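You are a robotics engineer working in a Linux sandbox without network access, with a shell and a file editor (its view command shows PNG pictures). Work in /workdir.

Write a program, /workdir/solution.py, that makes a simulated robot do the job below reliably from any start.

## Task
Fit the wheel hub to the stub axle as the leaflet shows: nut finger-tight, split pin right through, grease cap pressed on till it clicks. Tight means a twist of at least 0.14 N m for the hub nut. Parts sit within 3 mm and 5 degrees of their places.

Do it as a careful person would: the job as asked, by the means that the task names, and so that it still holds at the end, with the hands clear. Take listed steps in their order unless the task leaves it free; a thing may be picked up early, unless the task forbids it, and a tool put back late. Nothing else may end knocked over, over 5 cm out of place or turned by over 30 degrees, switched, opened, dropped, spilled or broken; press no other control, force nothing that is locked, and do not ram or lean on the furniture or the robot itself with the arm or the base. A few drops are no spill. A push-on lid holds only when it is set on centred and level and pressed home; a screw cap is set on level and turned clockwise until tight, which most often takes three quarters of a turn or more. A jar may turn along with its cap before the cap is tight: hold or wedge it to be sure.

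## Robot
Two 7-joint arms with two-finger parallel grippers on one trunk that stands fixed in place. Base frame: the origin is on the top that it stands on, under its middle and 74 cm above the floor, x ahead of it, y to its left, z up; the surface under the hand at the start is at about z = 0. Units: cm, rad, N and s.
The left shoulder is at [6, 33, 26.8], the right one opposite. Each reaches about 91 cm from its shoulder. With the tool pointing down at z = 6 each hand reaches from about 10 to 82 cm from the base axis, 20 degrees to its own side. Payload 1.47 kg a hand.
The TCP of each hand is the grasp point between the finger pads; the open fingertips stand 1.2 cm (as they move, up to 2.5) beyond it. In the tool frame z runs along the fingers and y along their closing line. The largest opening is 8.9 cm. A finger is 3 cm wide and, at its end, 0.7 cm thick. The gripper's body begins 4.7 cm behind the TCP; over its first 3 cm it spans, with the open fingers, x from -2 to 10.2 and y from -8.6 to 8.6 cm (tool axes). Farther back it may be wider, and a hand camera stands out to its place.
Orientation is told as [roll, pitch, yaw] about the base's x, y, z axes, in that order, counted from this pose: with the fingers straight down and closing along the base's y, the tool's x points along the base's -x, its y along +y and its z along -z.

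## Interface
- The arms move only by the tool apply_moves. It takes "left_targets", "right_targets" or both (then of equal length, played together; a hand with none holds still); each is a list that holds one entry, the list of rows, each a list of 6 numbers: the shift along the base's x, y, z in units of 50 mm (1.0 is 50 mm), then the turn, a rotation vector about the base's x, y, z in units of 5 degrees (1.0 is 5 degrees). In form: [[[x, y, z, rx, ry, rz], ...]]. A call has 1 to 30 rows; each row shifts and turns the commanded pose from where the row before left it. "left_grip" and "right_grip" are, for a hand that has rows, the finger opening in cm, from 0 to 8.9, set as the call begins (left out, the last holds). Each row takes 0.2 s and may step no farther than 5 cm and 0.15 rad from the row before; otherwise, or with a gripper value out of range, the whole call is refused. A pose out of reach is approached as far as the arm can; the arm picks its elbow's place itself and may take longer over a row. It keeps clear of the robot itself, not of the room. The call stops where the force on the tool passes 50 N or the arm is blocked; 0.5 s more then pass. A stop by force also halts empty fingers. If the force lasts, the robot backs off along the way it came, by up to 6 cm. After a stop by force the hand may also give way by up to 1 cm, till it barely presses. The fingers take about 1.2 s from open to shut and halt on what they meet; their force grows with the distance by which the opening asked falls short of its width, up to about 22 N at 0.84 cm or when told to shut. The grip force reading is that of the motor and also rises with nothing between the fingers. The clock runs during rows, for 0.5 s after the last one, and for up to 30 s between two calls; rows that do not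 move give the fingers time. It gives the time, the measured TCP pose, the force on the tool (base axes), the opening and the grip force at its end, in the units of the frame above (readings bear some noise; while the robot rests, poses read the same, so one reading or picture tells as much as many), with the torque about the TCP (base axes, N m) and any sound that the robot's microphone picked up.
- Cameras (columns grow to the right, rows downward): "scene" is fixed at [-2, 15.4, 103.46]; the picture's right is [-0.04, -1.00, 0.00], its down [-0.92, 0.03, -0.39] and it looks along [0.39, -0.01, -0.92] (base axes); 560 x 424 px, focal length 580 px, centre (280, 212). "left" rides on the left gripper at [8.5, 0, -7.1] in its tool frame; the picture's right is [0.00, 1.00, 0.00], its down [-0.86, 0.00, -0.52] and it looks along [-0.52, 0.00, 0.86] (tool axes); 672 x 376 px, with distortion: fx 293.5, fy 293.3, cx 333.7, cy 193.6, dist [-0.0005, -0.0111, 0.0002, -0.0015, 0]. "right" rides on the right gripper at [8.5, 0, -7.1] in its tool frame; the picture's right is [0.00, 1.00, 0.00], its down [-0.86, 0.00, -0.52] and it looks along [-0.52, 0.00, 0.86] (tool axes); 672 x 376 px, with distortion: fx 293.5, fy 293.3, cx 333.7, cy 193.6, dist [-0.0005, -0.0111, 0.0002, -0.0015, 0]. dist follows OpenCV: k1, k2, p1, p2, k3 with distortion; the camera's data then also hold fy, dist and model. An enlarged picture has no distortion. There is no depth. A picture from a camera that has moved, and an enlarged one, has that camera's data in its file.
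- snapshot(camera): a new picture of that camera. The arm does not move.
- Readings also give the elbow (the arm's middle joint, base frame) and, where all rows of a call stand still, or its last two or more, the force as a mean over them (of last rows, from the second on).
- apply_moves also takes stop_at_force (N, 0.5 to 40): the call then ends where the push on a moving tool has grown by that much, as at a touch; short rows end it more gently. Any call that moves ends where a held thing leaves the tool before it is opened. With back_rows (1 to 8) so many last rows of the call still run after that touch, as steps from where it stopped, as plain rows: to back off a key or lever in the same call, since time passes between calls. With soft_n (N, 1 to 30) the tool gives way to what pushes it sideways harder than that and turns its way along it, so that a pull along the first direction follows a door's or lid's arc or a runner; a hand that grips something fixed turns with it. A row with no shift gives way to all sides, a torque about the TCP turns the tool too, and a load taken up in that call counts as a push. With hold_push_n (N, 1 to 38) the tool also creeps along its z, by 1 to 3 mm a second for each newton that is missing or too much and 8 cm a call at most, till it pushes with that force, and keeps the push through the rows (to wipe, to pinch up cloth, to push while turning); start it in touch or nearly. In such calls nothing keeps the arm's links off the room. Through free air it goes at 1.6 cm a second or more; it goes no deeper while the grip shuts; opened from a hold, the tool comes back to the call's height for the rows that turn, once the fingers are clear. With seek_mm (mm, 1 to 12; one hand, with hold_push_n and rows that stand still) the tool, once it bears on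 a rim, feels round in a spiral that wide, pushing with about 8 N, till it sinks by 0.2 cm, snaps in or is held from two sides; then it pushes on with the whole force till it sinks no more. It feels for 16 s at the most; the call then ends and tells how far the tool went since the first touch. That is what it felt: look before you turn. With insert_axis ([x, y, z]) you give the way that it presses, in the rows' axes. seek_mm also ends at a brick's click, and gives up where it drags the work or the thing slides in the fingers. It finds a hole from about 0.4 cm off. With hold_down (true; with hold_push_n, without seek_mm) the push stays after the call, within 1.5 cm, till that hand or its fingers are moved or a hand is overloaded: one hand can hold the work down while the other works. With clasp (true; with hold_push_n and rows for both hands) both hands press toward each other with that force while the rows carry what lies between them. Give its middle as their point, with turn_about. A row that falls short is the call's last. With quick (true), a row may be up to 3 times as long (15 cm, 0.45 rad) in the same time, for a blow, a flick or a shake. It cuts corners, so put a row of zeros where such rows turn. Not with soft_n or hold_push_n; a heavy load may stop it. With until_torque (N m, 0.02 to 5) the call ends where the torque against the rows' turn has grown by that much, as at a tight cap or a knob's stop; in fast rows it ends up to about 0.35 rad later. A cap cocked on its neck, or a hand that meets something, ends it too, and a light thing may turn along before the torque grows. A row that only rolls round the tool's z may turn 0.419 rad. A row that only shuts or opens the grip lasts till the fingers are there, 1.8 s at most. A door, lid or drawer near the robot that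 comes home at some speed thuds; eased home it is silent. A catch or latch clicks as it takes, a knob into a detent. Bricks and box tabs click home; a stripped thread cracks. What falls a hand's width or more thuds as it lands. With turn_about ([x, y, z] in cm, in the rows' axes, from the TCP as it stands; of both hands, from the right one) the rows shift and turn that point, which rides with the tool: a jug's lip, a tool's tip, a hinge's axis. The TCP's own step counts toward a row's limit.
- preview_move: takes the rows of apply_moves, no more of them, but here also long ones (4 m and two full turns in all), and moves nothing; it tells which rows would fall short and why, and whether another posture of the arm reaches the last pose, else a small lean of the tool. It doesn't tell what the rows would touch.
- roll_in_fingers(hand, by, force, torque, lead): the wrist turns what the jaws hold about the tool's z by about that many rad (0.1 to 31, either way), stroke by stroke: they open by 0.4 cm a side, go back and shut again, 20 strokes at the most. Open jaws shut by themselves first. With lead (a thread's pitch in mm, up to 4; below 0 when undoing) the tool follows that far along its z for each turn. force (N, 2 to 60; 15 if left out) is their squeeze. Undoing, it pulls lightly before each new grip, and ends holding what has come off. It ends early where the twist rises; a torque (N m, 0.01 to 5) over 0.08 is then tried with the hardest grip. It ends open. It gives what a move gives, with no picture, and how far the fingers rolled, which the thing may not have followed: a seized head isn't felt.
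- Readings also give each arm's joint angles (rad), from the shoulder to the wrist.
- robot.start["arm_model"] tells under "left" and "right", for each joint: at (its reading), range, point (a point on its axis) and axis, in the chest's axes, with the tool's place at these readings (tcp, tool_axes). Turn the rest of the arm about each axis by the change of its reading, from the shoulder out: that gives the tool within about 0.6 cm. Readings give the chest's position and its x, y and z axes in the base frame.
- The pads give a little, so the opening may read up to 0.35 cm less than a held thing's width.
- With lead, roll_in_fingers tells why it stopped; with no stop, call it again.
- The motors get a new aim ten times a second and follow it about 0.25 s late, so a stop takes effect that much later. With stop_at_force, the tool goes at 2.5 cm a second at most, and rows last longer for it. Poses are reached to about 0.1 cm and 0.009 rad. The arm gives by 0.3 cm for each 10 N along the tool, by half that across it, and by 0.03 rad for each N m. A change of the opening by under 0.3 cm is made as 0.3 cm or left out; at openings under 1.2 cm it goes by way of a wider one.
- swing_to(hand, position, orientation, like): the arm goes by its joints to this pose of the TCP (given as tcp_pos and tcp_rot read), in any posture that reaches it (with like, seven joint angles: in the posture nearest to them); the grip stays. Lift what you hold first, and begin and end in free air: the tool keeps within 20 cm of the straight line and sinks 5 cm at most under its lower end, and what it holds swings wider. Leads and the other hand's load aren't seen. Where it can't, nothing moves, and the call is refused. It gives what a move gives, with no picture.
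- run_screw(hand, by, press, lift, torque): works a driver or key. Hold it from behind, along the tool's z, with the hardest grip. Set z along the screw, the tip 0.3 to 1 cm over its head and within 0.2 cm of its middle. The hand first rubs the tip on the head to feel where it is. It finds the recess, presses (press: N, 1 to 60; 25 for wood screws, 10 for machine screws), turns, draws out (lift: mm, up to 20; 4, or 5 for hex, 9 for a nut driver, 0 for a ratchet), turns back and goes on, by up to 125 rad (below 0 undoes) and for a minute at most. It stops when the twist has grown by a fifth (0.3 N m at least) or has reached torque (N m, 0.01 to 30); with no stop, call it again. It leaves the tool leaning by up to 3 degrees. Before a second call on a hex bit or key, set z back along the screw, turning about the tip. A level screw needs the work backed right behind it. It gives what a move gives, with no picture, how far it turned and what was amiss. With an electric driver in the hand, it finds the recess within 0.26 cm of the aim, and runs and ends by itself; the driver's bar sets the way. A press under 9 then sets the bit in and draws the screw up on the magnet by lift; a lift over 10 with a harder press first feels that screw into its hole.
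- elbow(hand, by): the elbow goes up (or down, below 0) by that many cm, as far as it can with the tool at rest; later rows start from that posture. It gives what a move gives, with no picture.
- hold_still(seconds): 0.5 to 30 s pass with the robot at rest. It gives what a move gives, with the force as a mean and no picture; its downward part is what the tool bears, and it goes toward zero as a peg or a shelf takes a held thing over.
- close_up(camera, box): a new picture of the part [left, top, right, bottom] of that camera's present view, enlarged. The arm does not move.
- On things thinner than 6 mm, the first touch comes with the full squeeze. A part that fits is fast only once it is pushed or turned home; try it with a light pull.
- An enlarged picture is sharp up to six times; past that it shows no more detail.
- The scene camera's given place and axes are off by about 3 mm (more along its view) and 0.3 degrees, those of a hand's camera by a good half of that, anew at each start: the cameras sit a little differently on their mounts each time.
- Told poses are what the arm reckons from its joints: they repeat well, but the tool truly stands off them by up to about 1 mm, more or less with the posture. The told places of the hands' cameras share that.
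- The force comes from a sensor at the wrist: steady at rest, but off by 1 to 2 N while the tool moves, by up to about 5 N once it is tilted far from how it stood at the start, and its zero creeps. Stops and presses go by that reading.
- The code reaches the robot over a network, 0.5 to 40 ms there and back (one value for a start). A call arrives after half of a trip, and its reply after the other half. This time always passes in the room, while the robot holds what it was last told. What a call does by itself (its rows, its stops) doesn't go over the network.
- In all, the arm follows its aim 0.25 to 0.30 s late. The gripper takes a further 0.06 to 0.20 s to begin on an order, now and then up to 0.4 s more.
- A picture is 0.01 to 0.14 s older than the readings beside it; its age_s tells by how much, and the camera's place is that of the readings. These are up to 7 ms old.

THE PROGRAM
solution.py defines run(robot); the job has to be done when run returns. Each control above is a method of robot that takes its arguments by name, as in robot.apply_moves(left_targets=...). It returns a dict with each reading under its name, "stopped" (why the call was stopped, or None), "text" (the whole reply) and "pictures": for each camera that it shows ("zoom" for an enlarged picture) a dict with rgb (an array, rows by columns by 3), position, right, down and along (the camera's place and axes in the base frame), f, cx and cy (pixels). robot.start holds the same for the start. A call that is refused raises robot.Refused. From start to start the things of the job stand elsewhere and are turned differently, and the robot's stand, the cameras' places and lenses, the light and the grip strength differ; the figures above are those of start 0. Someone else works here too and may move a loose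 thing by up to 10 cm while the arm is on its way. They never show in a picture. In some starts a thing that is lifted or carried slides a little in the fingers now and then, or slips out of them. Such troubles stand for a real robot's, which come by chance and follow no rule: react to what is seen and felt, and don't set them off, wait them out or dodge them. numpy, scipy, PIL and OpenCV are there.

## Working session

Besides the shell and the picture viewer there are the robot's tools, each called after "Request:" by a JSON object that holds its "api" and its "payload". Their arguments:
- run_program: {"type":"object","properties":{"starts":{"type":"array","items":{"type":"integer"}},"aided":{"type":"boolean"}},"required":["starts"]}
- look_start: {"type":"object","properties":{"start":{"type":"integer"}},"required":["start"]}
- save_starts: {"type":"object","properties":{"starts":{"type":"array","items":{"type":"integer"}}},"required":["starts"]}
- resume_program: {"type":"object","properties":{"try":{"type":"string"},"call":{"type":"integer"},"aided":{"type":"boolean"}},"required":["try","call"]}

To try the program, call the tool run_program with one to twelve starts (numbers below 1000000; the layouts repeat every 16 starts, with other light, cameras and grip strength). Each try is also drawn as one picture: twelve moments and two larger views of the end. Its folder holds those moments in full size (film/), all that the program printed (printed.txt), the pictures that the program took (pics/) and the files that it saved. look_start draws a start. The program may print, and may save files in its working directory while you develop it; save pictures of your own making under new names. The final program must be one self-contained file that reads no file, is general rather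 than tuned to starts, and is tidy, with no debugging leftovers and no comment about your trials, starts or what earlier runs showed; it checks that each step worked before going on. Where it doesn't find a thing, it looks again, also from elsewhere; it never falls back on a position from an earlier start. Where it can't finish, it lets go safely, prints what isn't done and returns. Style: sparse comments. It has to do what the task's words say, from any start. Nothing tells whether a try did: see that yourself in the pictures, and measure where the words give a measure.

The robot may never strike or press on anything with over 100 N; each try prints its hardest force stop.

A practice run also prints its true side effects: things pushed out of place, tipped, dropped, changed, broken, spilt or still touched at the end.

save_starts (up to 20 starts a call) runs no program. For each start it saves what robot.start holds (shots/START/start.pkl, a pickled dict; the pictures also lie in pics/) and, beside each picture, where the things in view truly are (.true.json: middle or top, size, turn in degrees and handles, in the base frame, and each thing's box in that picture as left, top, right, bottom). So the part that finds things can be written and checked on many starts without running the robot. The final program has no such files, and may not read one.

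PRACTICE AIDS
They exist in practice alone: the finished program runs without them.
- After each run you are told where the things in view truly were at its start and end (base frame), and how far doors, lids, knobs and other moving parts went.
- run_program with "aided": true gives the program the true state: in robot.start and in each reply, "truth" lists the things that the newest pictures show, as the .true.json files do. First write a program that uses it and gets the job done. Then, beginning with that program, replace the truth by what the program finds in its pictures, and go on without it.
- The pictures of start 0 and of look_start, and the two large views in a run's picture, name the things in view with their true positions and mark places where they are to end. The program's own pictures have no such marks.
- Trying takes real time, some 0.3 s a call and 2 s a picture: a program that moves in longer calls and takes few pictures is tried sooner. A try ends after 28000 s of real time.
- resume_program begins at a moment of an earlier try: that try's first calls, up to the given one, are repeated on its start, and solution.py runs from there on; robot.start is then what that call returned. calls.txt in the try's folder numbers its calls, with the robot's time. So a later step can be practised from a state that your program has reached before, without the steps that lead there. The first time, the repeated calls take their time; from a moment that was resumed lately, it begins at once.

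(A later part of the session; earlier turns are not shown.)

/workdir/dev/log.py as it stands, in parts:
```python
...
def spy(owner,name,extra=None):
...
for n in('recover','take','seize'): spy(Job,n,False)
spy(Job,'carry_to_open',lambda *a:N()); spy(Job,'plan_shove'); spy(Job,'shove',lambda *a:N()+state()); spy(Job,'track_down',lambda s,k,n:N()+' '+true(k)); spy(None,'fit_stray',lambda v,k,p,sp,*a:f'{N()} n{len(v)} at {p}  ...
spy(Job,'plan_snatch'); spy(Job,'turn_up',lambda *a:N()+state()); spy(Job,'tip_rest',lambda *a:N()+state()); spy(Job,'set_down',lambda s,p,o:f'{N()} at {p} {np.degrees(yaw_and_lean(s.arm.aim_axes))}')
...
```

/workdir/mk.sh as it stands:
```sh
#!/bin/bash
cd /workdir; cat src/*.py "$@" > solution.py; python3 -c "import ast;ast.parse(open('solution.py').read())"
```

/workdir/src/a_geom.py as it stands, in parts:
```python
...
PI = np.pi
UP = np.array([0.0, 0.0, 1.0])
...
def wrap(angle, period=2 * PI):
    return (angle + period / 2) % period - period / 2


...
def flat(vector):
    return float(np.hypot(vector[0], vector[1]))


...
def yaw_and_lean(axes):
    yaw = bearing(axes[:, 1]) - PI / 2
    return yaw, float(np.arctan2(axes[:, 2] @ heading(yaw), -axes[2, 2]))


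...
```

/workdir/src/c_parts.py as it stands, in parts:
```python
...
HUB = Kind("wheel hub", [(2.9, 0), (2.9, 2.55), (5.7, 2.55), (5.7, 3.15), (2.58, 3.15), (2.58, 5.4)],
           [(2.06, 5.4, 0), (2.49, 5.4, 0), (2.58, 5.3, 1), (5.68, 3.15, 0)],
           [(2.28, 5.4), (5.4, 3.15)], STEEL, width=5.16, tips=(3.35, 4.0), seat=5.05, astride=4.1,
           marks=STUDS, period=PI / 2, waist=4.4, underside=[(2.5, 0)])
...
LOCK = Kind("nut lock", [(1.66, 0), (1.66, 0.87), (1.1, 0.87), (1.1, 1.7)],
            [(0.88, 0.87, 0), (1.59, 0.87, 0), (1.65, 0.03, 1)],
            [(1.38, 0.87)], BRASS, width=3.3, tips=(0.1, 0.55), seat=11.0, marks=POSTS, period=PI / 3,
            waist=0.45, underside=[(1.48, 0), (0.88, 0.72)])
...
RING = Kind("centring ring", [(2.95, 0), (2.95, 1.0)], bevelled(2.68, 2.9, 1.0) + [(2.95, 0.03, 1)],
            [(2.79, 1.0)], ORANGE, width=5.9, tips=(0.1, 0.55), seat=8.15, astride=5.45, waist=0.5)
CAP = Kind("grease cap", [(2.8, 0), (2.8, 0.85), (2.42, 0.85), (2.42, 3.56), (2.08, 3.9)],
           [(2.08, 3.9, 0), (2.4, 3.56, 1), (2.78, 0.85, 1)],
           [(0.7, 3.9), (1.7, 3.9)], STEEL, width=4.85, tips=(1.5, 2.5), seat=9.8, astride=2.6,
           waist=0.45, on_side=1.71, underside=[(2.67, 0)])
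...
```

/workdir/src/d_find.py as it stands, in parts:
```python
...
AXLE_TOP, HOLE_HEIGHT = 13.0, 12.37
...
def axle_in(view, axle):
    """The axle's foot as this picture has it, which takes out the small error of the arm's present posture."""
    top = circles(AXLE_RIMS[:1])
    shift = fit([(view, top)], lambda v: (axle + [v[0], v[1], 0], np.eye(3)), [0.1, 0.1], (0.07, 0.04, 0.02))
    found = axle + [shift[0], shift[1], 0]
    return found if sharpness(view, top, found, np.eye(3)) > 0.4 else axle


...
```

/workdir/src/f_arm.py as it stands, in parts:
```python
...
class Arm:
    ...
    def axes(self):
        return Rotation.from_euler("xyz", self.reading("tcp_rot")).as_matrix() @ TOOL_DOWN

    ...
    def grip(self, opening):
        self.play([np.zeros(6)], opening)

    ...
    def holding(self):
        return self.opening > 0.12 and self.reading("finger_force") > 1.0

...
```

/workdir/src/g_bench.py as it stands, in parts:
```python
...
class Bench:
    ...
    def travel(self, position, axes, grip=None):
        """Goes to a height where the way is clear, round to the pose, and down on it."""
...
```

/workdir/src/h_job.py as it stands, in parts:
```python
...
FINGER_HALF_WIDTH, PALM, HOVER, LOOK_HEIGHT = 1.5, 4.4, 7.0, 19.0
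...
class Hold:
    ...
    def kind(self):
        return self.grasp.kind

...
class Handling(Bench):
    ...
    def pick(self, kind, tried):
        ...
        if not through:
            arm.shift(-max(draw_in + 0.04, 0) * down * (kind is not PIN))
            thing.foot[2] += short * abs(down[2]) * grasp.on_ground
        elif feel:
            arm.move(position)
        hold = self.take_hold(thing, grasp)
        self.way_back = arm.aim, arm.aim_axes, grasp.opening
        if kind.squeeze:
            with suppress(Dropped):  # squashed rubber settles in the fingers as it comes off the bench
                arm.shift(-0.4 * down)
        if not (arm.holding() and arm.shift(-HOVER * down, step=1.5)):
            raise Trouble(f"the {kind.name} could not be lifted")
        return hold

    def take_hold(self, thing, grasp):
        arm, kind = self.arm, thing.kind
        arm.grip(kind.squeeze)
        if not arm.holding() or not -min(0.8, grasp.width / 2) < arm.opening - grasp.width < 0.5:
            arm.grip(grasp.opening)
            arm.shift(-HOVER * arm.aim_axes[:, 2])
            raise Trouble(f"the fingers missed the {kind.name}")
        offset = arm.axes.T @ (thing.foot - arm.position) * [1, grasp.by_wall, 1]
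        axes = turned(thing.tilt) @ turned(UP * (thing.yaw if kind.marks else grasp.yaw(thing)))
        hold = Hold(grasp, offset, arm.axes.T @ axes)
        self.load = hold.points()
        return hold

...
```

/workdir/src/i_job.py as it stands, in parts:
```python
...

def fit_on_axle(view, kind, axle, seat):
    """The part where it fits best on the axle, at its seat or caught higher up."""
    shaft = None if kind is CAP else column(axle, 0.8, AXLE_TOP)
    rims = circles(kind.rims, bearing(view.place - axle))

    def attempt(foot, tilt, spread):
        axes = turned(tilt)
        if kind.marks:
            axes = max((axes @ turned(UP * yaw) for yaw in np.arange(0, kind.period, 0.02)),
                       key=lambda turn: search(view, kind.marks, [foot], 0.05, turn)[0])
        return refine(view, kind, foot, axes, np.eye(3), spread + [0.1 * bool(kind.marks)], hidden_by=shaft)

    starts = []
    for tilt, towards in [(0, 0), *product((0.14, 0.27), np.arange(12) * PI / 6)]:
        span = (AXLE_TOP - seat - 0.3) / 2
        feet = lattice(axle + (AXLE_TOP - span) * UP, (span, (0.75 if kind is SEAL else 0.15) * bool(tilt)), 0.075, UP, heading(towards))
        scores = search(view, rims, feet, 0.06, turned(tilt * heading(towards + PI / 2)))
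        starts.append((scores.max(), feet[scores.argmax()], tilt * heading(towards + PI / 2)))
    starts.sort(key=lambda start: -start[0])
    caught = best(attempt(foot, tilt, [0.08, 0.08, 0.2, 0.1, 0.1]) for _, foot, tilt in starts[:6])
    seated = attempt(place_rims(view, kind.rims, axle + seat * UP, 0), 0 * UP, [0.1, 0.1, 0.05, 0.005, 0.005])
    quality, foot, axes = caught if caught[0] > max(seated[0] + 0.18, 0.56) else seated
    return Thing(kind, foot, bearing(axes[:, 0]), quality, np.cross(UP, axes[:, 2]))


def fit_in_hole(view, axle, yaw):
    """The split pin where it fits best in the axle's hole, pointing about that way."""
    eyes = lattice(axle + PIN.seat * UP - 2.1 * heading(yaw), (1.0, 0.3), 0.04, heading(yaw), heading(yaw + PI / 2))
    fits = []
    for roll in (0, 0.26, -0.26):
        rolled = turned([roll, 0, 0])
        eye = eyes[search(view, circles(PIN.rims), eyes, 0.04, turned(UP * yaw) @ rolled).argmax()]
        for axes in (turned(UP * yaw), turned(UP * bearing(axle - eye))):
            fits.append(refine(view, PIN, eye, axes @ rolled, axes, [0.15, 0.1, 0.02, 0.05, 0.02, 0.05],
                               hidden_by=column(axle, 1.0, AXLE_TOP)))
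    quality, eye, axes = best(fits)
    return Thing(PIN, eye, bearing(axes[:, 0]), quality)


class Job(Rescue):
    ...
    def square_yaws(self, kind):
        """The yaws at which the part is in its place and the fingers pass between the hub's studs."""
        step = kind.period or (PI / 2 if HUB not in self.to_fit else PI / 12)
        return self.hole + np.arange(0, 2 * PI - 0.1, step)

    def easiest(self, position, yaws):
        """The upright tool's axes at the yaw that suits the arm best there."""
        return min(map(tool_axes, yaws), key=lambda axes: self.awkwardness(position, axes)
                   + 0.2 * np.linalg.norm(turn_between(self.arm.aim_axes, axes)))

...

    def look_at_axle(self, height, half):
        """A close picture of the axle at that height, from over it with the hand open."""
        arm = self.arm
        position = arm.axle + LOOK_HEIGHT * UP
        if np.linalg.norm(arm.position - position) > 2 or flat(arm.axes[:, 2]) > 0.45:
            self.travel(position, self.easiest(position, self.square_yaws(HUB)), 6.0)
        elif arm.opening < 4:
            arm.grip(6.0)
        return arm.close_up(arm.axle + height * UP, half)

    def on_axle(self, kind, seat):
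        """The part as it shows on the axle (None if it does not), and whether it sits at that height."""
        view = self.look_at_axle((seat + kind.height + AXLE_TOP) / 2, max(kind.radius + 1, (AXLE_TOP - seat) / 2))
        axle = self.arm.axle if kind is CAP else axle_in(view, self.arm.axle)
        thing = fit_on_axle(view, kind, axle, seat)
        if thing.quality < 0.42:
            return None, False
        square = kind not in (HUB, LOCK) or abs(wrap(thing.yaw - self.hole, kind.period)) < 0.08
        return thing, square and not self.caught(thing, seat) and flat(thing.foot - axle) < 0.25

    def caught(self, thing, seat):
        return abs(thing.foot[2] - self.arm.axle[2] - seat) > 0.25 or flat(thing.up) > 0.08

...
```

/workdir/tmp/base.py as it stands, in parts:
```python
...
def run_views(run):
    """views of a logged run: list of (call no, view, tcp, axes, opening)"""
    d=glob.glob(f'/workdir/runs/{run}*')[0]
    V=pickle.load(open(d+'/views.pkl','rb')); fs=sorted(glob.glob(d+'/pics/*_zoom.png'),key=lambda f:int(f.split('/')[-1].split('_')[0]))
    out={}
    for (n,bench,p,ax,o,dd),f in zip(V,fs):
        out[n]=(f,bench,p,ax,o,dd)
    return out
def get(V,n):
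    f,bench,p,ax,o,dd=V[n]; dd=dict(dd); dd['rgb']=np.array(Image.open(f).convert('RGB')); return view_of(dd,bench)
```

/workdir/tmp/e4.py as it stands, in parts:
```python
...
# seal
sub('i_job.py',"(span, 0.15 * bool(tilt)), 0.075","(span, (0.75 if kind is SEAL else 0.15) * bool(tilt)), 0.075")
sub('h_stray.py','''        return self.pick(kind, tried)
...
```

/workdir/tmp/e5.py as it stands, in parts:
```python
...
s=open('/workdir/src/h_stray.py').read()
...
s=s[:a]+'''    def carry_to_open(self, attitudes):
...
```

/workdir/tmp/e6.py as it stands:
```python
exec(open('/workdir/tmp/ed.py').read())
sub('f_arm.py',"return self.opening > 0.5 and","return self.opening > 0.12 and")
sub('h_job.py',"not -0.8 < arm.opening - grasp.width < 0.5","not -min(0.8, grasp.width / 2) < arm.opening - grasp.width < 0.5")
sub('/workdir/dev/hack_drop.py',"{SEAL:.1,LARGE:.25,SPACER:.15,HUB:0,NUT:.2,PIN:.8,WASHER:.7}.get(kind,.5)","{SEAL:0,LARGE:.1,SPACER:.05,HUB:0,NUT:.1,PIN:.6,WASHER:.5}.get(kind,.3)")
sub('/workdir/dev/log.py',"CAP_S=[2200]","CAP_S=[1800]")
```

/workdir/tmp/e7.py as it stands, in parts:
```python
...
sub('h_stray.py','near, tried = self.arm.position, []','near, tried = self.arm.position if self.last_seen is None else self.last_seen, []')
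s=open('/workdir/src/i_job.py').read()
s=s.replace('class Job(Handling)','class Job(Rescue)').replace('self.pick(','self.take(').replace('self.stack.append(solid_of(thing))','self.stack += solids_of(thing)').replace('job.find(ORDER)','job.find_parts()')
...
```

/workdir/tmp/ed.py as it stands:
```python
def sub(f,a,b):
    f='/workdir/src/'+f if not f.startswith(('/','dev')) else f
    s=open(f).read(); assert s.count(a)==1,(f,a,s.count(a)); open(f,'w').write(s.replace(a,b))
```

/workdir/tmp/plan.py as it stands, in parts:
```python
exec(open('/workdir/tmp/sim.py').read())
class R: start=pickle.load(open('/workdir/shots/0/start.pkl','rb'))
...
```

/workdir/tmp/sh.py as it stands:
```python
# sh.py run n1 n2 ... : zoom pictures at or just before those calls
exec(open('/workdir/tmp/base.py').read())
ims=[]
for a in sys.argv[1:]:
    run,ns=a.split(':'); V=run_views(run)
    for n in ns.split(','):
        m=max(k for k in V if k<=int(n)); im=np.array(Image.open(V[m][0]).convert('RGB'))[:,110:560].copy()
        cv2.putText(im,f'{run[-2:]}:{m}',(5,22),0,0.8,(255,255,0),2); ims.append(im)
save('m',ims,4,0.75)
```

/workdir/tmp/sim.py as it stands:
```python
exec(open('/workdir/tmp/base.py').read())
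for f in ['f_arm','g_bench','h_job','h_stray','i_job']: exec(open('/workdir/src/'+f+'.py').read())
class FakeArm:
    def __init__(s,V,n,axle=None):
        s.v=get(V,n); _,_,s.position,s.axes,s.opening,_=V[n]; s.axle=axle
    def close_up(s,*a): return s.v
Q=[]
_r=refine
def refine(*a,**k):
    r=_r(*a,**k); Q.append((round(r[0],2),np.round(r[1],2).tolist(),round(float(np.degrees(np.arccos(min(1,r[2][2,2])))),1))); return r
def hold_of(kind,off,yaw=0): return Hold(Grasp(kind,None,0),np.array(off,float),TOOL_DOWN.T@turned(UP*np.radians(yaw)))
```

```bash
cd /workdir && dev/lg 052_start96 259 780 190 | grep -v "note ->\|look_round\|fit_stray.* q0\.[01]" | head -50; echo; dev/lg 052_start97 70 200 170 | grep -v "note ->\|look_round\|fit_stray" | head -30; echo; dev/lg 052_start68 640 720 220
```

```text
 259.9 HACK DROP thrust washer lift
 259.9 TROUBLE in slide_on : hack thrust washer p[30.21 -6.71 11.47] F[-0.2 0.2 0.] Mz0.0 o4.57 g0.1
 261.7 put_back #178
 291.7 fit_stray -> <thrust washer [30.17 -6.68 1.32] 110.4 q0.61> #197 n3 at [29.55 -7.65 1.] span 4.3
 291.7 track_down -> <thrust washer [30.17 -6.68 1.32] 110.4 q0.61> #197 TRUE [30.1,-6.7,1.5] z[1.3,1.8] yaw -117.0 tilt 0
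 291.7 plan_grasp -> <left turn 55 lean 0 shift 0> 
 291.7 plan_grasp -> <left turn 55 lean 0 shift 0> 
 301.6 approach -> <thrust washer [30.11 -6.72 1.4] -0.0 q0.78> <left turn 55 lean 0 shift 0> #201 TRUE [30.1,-6.7,1.5] z[1.3,1.8] yaw -117.0 tilt 0
 310.5 pick -> <hold [-0.01 0. 2.51] pitch 0.0 yaw -0.0> p[30.09 -6.65 10.94] F[0.4 0.1 0.1] Mz0.0 o3.56 g27.9
 310.5 #207 [30.07,-6.64,19.36] F [0.3,-0.2,-0.3] ['heard: thud','st 3: the held thing left the tool']
 311.7 TROUBLE in travel : a part slipped out of the fingers p[30.07 -6.64 19.36] F[0.3 -0.2 -0.3] Mz0.0 o0.0 g21.0
 311.7 #208 [30.09,-6.67,19.36] F [0.1,-0.1,0.6] ['heard: thud,thud']
 313.5 put_back #208
 513.9 tight way gap -0.5 start 3.0 left [12.7 2.9 33.] -> [12.7 2.9 33.]
 513.9 TROUBLE in travel : the left arm was held up on its way p[12.69 2.91 33.02] F[-0.1 0.1 0.2] Mz0.01 o8.89 g0.0
 580.2 #345 [33.88,12.78,15.4] F [-0.1,-0.2,0.7] ['st 10: touch']
 583.8 calibrate right [33.85 12.74 -0.05] 44.8 [0.16 -0.06 0.32 -0.44 0.04 -0.01]
 617.4 get_free p[45.08 -21.5 26.96] F[1.1 1.9 11.6] Mz0.04 o8.86 g0.1[0.3 -0.25 -0.01 2.19 -0.01 1.18 -2.12]
 620.6 get_free p[45.05 -21.63 26.69] F[0.8 2.2 12.4] Mz0.05 o8.71 g0.0[0.3 -0.25 -0.02 2.2 -0. 1.17 -2.13]
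 620.6 TROUBLE in travel : the right arm was held up on its way p[45.05 -21.63 26.69] F[0.8 2.2 12.4] Mz0.05 o8.71 g0.0
 627.2 get_free p[46.74 -21.16 30.77] F[0.2 0. 0.2] Mz0.01 o8.89 g0.1[0.23 -0.18 0.05 2.01 0. 1.32 -1.32]
 630.6 fit_stray -> <thrust washer [45.86 -24.69 4.08] -67.3 q0.24 t74> #380 n2 at [47.26 -24.43 1.] span 1.1
 662.1 fit_stray -> <thrust washer [38.15 -9.11 1.2] 49.2 q0.31 t74> #398 n3 at [37.57 -11.82 1.] span 2.3
 710.7 fit_stray -> <thrust washer [11.37 -28.9 0.87] -46.6 q0.25 t57> #427 n3 at [19.93 -28.8 1.] span 8.4
 751.2 fit_stray -> <thrust washer [38.11 -9.06 1.33] 51.6 q0.33 t77> #446 n3 at [39.9 -12.68 1.] span 5.3
 751.2 tight way gap -0.8 start 4.4 right [38.6 -9.32 25.] -> [-4.59 -39.31 32.]
 751.2 TROUBLE in travel : the right arm was held up on its way p[38.58 -9.29 25.03] F[0.1 0.3 0.4] Mz0.01 o8.89 g0.0
 751.2 tight way gap -1.2 start 4.4 right [38.6 -9.32 25.] -> [-6.25 -31.66 32.]
 751.2 TROUBLE in travel : the right arm was held up on its way p[38.58 -9.29 25.03] F[0.1 0.3 0.4] Mz0.01 o8.89 g0.0
 751.2 tight way gap -0.8 start 4.4 right [38.6 -9.32 25.] -> [-4.59 -39.31 32.]
 751.2 TROUBLE in travel : the right arm was held up on its way p[38.58 -9.29 25.03] F[0.1 0.3 0.4] Mz0.01 o8.89 g0.0
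 768.6 tight way gap -2.3 start 2.4 right [12.61 2.91 33.] -> [-2.99 -9.76 33.]
 768.6 TROUBLE in travel : the right arm was held up on its way p[12.61 2.87 32.99] F[0.2 0.2 0.2] Mz0.01 o8.89 g0.0
 768.6 track_down -> <thrust washer [38.11 -9.06 1.33] 51.6 q0.33 t77> #453 TRUE [273.5,249.1,-72.2] z[-74.6,-69.8] yaw -136.0 tilt 90
 768.6 plan_snatch 
 768.6 plan_shove 
 768.6 TROUBLE in recover : there is no room to take the thrust washer p[12.61 2.87 32.99] F[0.2 0.2 0.2] Mz0.01 o8.89 g0.0

 77.4 approach -> <grease seal [10.95 -18.84 0.06] 0.0 q0.91> <right turn 250 lean 0.2 shift 0> #59 TRUE [10.9,-18.9,0.4] z[0.0,0.7] yaw 91.0 tilt 0
 81.7 #63 [11.06,-18.39,2.13] F [-0.6,0.1,1.0] ['st 15: touch']
 87.4 #65 [11.18,-18.26,2.83] F [1.1,0.4,1.2] ['st 1: the held thing left the tool']
 88.5 TROUBLE in pick : a part slipped out of the fingers p[11.18 -18.26 2.83] F[1.1 0.4 1.2] Mz0.0 o4.12 g2.6
 92.5 put_back #68
 114.7 track_down -> <grease seal [10.92 -18.86 0.03] 152.5 q0.81 t1> #83 TRUE [10.9,-18.9,0.4] z[0.0,0.7] yaw 91.0 tilt 0
 114.7 plan_grasp -> <right turn 250 lean 0.2 shift 0> 
 114.7 plan_grasp -> <right turn 250 lean 0.3 shift -0.8> 
 125.4 approach -> <grease seal [10.9 -18.85 0.05] 0.0 q0.95> <right turn 250 lean 0.3 shift -0.8> #86 TRUE [10.9,-18.9,0.4] z[0.0,0.7] yaw 91.0 tilt 0
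 129.0 #89 [10.82,-19.04,2.2] F [0.2,0.1,0.0] ['st 14: touch']
 133.0 #91 [10.89,-18.82,2.83] F [-0.4,0.5,2.1] ['st 1: the held thing left the tool']
 134.1 TROUBLE in pick : a part slipped out of the fingers p[10.89 -18.82 2.83] F[-0.4 0.5 2.1] Mz0.0 o4.09 g2.7
 138.2 put_back #94
 164.8 track_down -> <grease seal [11.59 -17.11 0.] -105.0 q0.83 t1> #112 TRUE [11.6,-17.1,0.4] z[0.0,0.7] yaw 92.0 tilt 0
 164.8 plan_grasp -> <right turn 250 lean 0.2 shift 0> 
 164.8 plan_grasp -> <right turn 285 lean 0.2 shift 0> 
 173.1 approach -> <grease seal [11.58 -17.07 0.06] 0.0 q0.91> <right turn 285 lean 0.2 shift 0> #115 TRUE [11.6,-17.1,0.4] z[0.0,0.7] yaw 92.0 tilt 0
 177.3 #119 [11.51,-16.66,2.11] F [0.0,-0.4,0.9] ['st 15: touch']
 185.1 pick -> <hold [-0.02 -0. 2.83] pitch -11.3 yaw 0.1> p[11.09 -15.19 10.] F[0.1 0.1 -0.6] Mz0.0 o4.09 g2.7
 190.9 measure_hold -> <hold [-0.05 -0. 2.83] pitch -11.5 yaw 0.1> #128 A0.61[33.24 -19.08 13.87]t0 B0.58[33.23 -19.08 13.87]t1 o4.09 g1.9 was [-0.02 -0. 2.83] TRUE [33.3
 199.3 lower foot [0.04 -0.02 5.66] p[33.82 -18.82 8.44] F[0.1 0.1 -0.1] Mz0.02 o5.53 g28.0

 642.6 pick -> <hold [-0.06 -0. 2.6] pitch 0.0 yaw -144.9> p[42.29 -43.19 9.65] F[0.5 0.3 -0.5] Mz0.01 o3.24 g26.2
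 647.1 measure_hold -> <hold [-0.11 -0.01 2.87] pitch 0.3 yaw -144.1> #398 A0.35[36.92 -15.37 13.85]t0 B0.56[36.7 -15.55 13.58]t0 o3.24 g26.0 was [-0.06 -0. 2.6] TRUE [36.8,-15.5,14.5] z[13.6,15.3] yaw -163.0 tilt 1
 648.8 #401 [36.83,-15.47,14.07] F [0.3,0.3,-0.8] ['st 11: touch']
 651.6 lower foot [0.02 0.04 11.19] p[36.83 -15.47 14.07] F[0.3 0.3 -0.8] Mz0.01 o3.24 g25.9
 654.1 axle_in -> [36.72 -15.56 0.01] from [36.72 -15.56 0.01]
 654.1 on_axle -> <nut lock [36.78 -15.52 11.03] 56.8 q0.52> False #404 A0.49[36.77 -15.51 11.15]t5 B0.52[36.78 -15.52 11.03]t0 TRUE [36.8,-15.5,11.9] z[11.0,12.7] yaw -163.0 tilt 0
 654.1 TROUBLE in slide_on : the nut lock does not sit in its place p[36.73 -15.49 19.] F[0.1 0.3 -0.3] Mz0.01 o4.21 g0.0
 656.1 put_back #405
 656.1 axle_in -> [36.73 -15.56 0.01] from [36.72 -15.56 0.01]
 656.1 on_axle -> <nut lock [36.78 -15.52 11.03] 58.8 q0.51> False #406 A0.48[36.75 -15.53 11.08]t5 B0.51[36.78 -15.52 11.03]t0 TRUE [36.8,-15.5,11.9] z[11.0,12.7] yaw -163.0 tilt 0
 662.0 retake -> <hold [-0.03 0. 2.52] pitch 0.2 yaw -180.0> p[36.74 -15.47 13.55] F[0.9 0.4 1.] Mz0.02 o3.28 g26.2
 666.8 measure_hold -> <hold [-0.02 -0. 2.52] pitch 0.3 yaw -161.9> #414 A0.54[36.73 -15.54 13.83]t0 B0.55[36.68 -15.55 13.78]t0 o3.28 g26.1 was [-0.03 0. 2.52] TRUE [36.8,-15.6,14.7] z[13.8,15.5] yaw 153.0 tilt 0
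 668.1 measure_hold -> <hold [-0.02 -0. 2.52] pitch 0.4 yaw -162.7> #416 A0.55[36.71 -15.53 13.87]t0 B0.53[36.65 -15.53 13.81]t1 o3.28 g26.6 was [-0.02 -0. 2.52] TRUE [36.7,-15.6,14.7] z[13.8,15.6] yaw 135.0 tilt 0
 669.8 #419 [36.73,-15.57,13.55] F [0.2,0.2,0.4] ['st 11: touch']
 672.6 lower foot [0. 0. 11.01] p[36.73 -15.57 13.55] F[0.2 0.2 0.4] Mz0.01 o3.28 g26.2
 675.1 axle_in -> [36.71 -15.57 0.01] from [36.72 -15.56 0.01]
 675.1 on_axle -> <nut lock [36.69 -15.57 11.05] 15.1 q0.62> True #422 A0.39[36.93 -15.54 11.43]t15 B0.62[36.69 -15.57 11.05]t0 TRUE [36.7,-15.6,11.9] z[11.0,12.7] yaw 136.0 tilt 0
 675.1 fit ======== nut lock #422
 675.1 state split pin #422
 675.1 plan_grasp -> <right turn 0 lean 0 shift 1.25> 
 680.7 approach -> <split pin [63.14 -37.9 1.3] 128.5 q0.54> <right turn 0 lean 0 shift 1.25> #426 TRUE [62.2,-36.7,1.5] z[1.3,1.6] yaw -52.0 tilt 0
 684.7 #429 [63.98,-38.88,3.84] F [-0.2,0.2,0.4] ['st 11: touch']
 691.0 pick -> <hold [-1.2 -0. 2.49] pitch -0.2 yaw -0.2> p[63.86 -38.86 10.82] F[0.2 0.4 -0.5] Mz0.01 o0.97 g26.6
 695.9 measure_hold -> <hold [-1.21 -0. 2.49] pitch -0.2 yaw -0.2> #436 A0.68[40.63 -19.48 13.45]t0 B0.68[40.82 -19.67 13.71]t4 o0.97 g25.7 was [-1.2 -0. 2.49] TRUE [39.6,-18.4,13.6] z[13.4,13.7] yaw -45.0 tilt 0
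 696.7 axle_in -> [36.72 -15.55 0.01] from [36.72 -15.56 0.01]
 707.2 insert_pin p[38.65 -17.46 19.02] F[0.2 0.5 -0.3] Mz0.01 o1.91 g0.1
 709.6 axle_in -> [36.71 -15.53 0.01] from [36.72 -15.56 0.01]
 709.6 pin_in_hole -> <split pin [37.77 -16.59 12.06] 135.7 q0.56> 0.07 #447A0.44[37.82 -16.65 12.06]t1 B0.56[37.77 -16.59 12.06]t15TRUE [36.7,-15.5,12.2] z[12.0,12.5] yaw -45.0 tilt 15
 709.6 fit ======== split pin #447
 709.6 state centring ring #447
 709.6 plan_grasp -> <right turn 185 lean 0 shift 0> 
 716.5 approach -> <centring ring [74.28 -28.52 0.06] -0.0 q0.81> <right turn 185 lean 0 shift 0> #451 TRUE [74.3,-28.6,0.5] z[0.0,1.0] yaw 37.0 tilt 0
```

```bash
cd /workdir && python3 - <<'E'
exec(open('tmp/ed.py').read())
sub('h_job.py',"""        arm.grip(kind.squeeze)
        if not arm.holding() or not""","""        with suppress(Dropped):
            arm.grip(kind.squeeze)
        if not arm.holding() or not""")
sub('i_job.py',"""    def look_at_axle(self, height, half):
        \"\"\"A close picture of the axle at that height, from over it with the hand open.\"\"\"
        arm = self.arm
        position = arm.axle + LOOK_HEIGHT * UP
        if np.linalg.norm(arm.position - position) > 2 or flat(arm.axes[:, 2]) > 0.45:
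            self.travel(position, self.easiest(position, self.square_yaws(HUB)), 6.0)
""","""    def look_at_axle(self, height, half, from_aside=False):
        \"\"\"A close picture of the axle at that height, from over it with the hand open.\"\"\"
        arm = self.arm
        position = arm.axle + LOOK_HEIGHT * UP
        yaws = yaw_and_lean(arm.aim_axes)[0] + np.array([PI, -PI]) / 2 if from_aside else self.square_yaws(HUB)
        if from_aside or np.linalg.norm(arm.position - position) > 2 or flat(arm.axes[:, 2]) > 0.45:
            self.travel(position, self.easiest(position, yaws), 6.0)
""")
sub('i_job.py',"""        view = self.look_at_axle((seat + kind.height + AXLE_TOP) / 2, max(kind.radius + 1, (AXLE_TOP - seat) / 2))
        axle = self.arm.axle if kind is CAP else axle_in(view, self.arm.axle)
        thing = fit_on_axle(view, kind, axle, seat)
        if thing.quality < 0.42:
            return None, False
        square = kind not in (HUB, LOCK) or abs(wrap(thing.yaw - self.hole, kind.period)) < 0.08
        return thing, square and not self.caught(thing, seat) and flat(thing.foot - axle) < 0.25
""","""        height, half = (seat + kind.height + AXLE_TOP) / 2, max(kind.radius + 1, (AXLE_TOP - seat) / 2)
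        for from_aside, least in ((False, 0.42), (True, 0.48)):
            view = self.look_at_axle(height, half, from_aside)
            axle = self.arm.axle if kind is CAP else axle_in(view, self.arm.axle)
            thing = fit_on_axle(view, kind, axle, seat)
            if thing.quality > least:
                square = kind not in (HUB, LOCK) or abs(wrap(thing.yaw - self.hole, kind.period)) < 0.08
                return thing, square and not self.caught(thing, seat) and flat(thing.foot - axle) < 0.25
        return None, False
""")
E
cat > tmp/a.py <<'E'
exec(open('/workdir/tmp/sim.py').read())
import inspect
V=run_views('052_start94')
src=open('/workdir/src/i_job.py').read(); s=src[src.index('def fit_on_axle'):src.index('def fit_in_hole')]
for tl in ('(0.14, 0.27)','(0.14, 0.27, 0.4)'):
  exec(s.replace('(0.14, 0.27)',tl))
  for n in (626,628,826,841,857,862):
    t0=time.time(); t=fit_on_axle(get(V,n),RING,np.array([33.93,19.83,0.01]),RING.seat); print(tl,n,t.foot,round(t.quality,2),np.degrees(np.linalg.norm(t.tilt)).round(),round(time.time()-t0,1))
E
python3 tmp/a.py; python3 tmp/sh.py 052_start94:626,826,841,857
```

```text
(0.14, 0.27) 626 [34.074 19.701  8.157] 0.03 0.0 0.3
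(0.14, 0.27) 628 [34.082 19.718  8.151] 0.03 0.0 0.3
(0.14, 0.27) 826 [33.9   19.75   9.938] 0.91 21.0 0.2
(0.14, 0.27) 841 [33.985 19.751  9.859] 0.62 21.0 0.2
(0.14, 0.27) 857 [33.907 19.877  9.506] 0.7 6.0 0.2
(0.14, 0.27) 862 [33.931 19.922  8.178] 0.56 0.0 0.2
(0.14, 0.27, 0.4) 626 [33.882 19.81   9.953] 0.75 21.0 0.2
(0.14, 0.27, 0.4) 628 [33.876 19.83   9.955] 0.76 21.0 0.2
(0.14, 0.27, 0.4) 826 [33.899 19.754  9.935] 0.92 21.0 0.2
(0.14, 0.27, 0.4) 841 [33.89  19.726  9.869] 0.87 24.0 0.2
(0.14, 0.27, 0.4) 857 [33.907 19.877  9.506] 0.7 6.0 0.2
(0.14, 0.27, 0.4) 862 [33.931 19.922  8.178] 0.56 0.0 0.2
```

View /workdir/tmp/m.png

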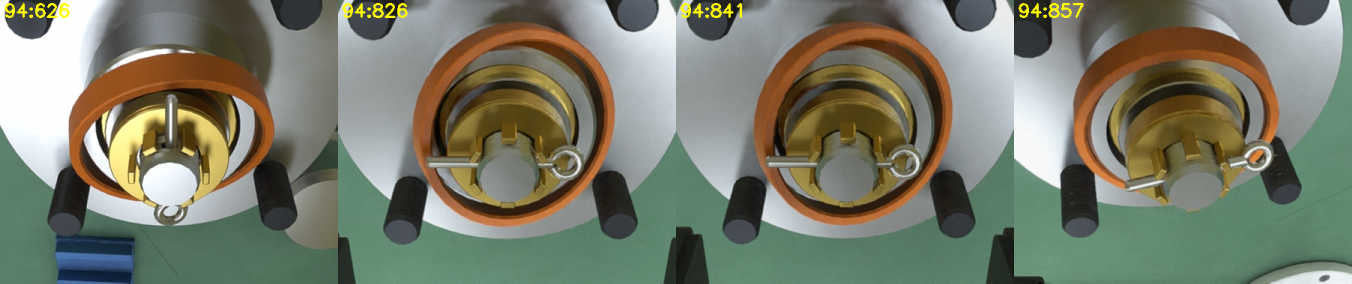

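```bash
cd /workdir && python3 - <<'E'
exec(open('tmp/ed.py').read())
sub('i_job.py',"(0.14, 0.27), np","(0.14, 0.27, 0.4), np")
sub('/workdir/dev/log.py',"spy(Job,'track_down',lambda s,k,n:","spy(Job,'track_down',lambda s,k,n,*a:")
E
./mk.sh dev/log.py
```

```text
(no output)
```

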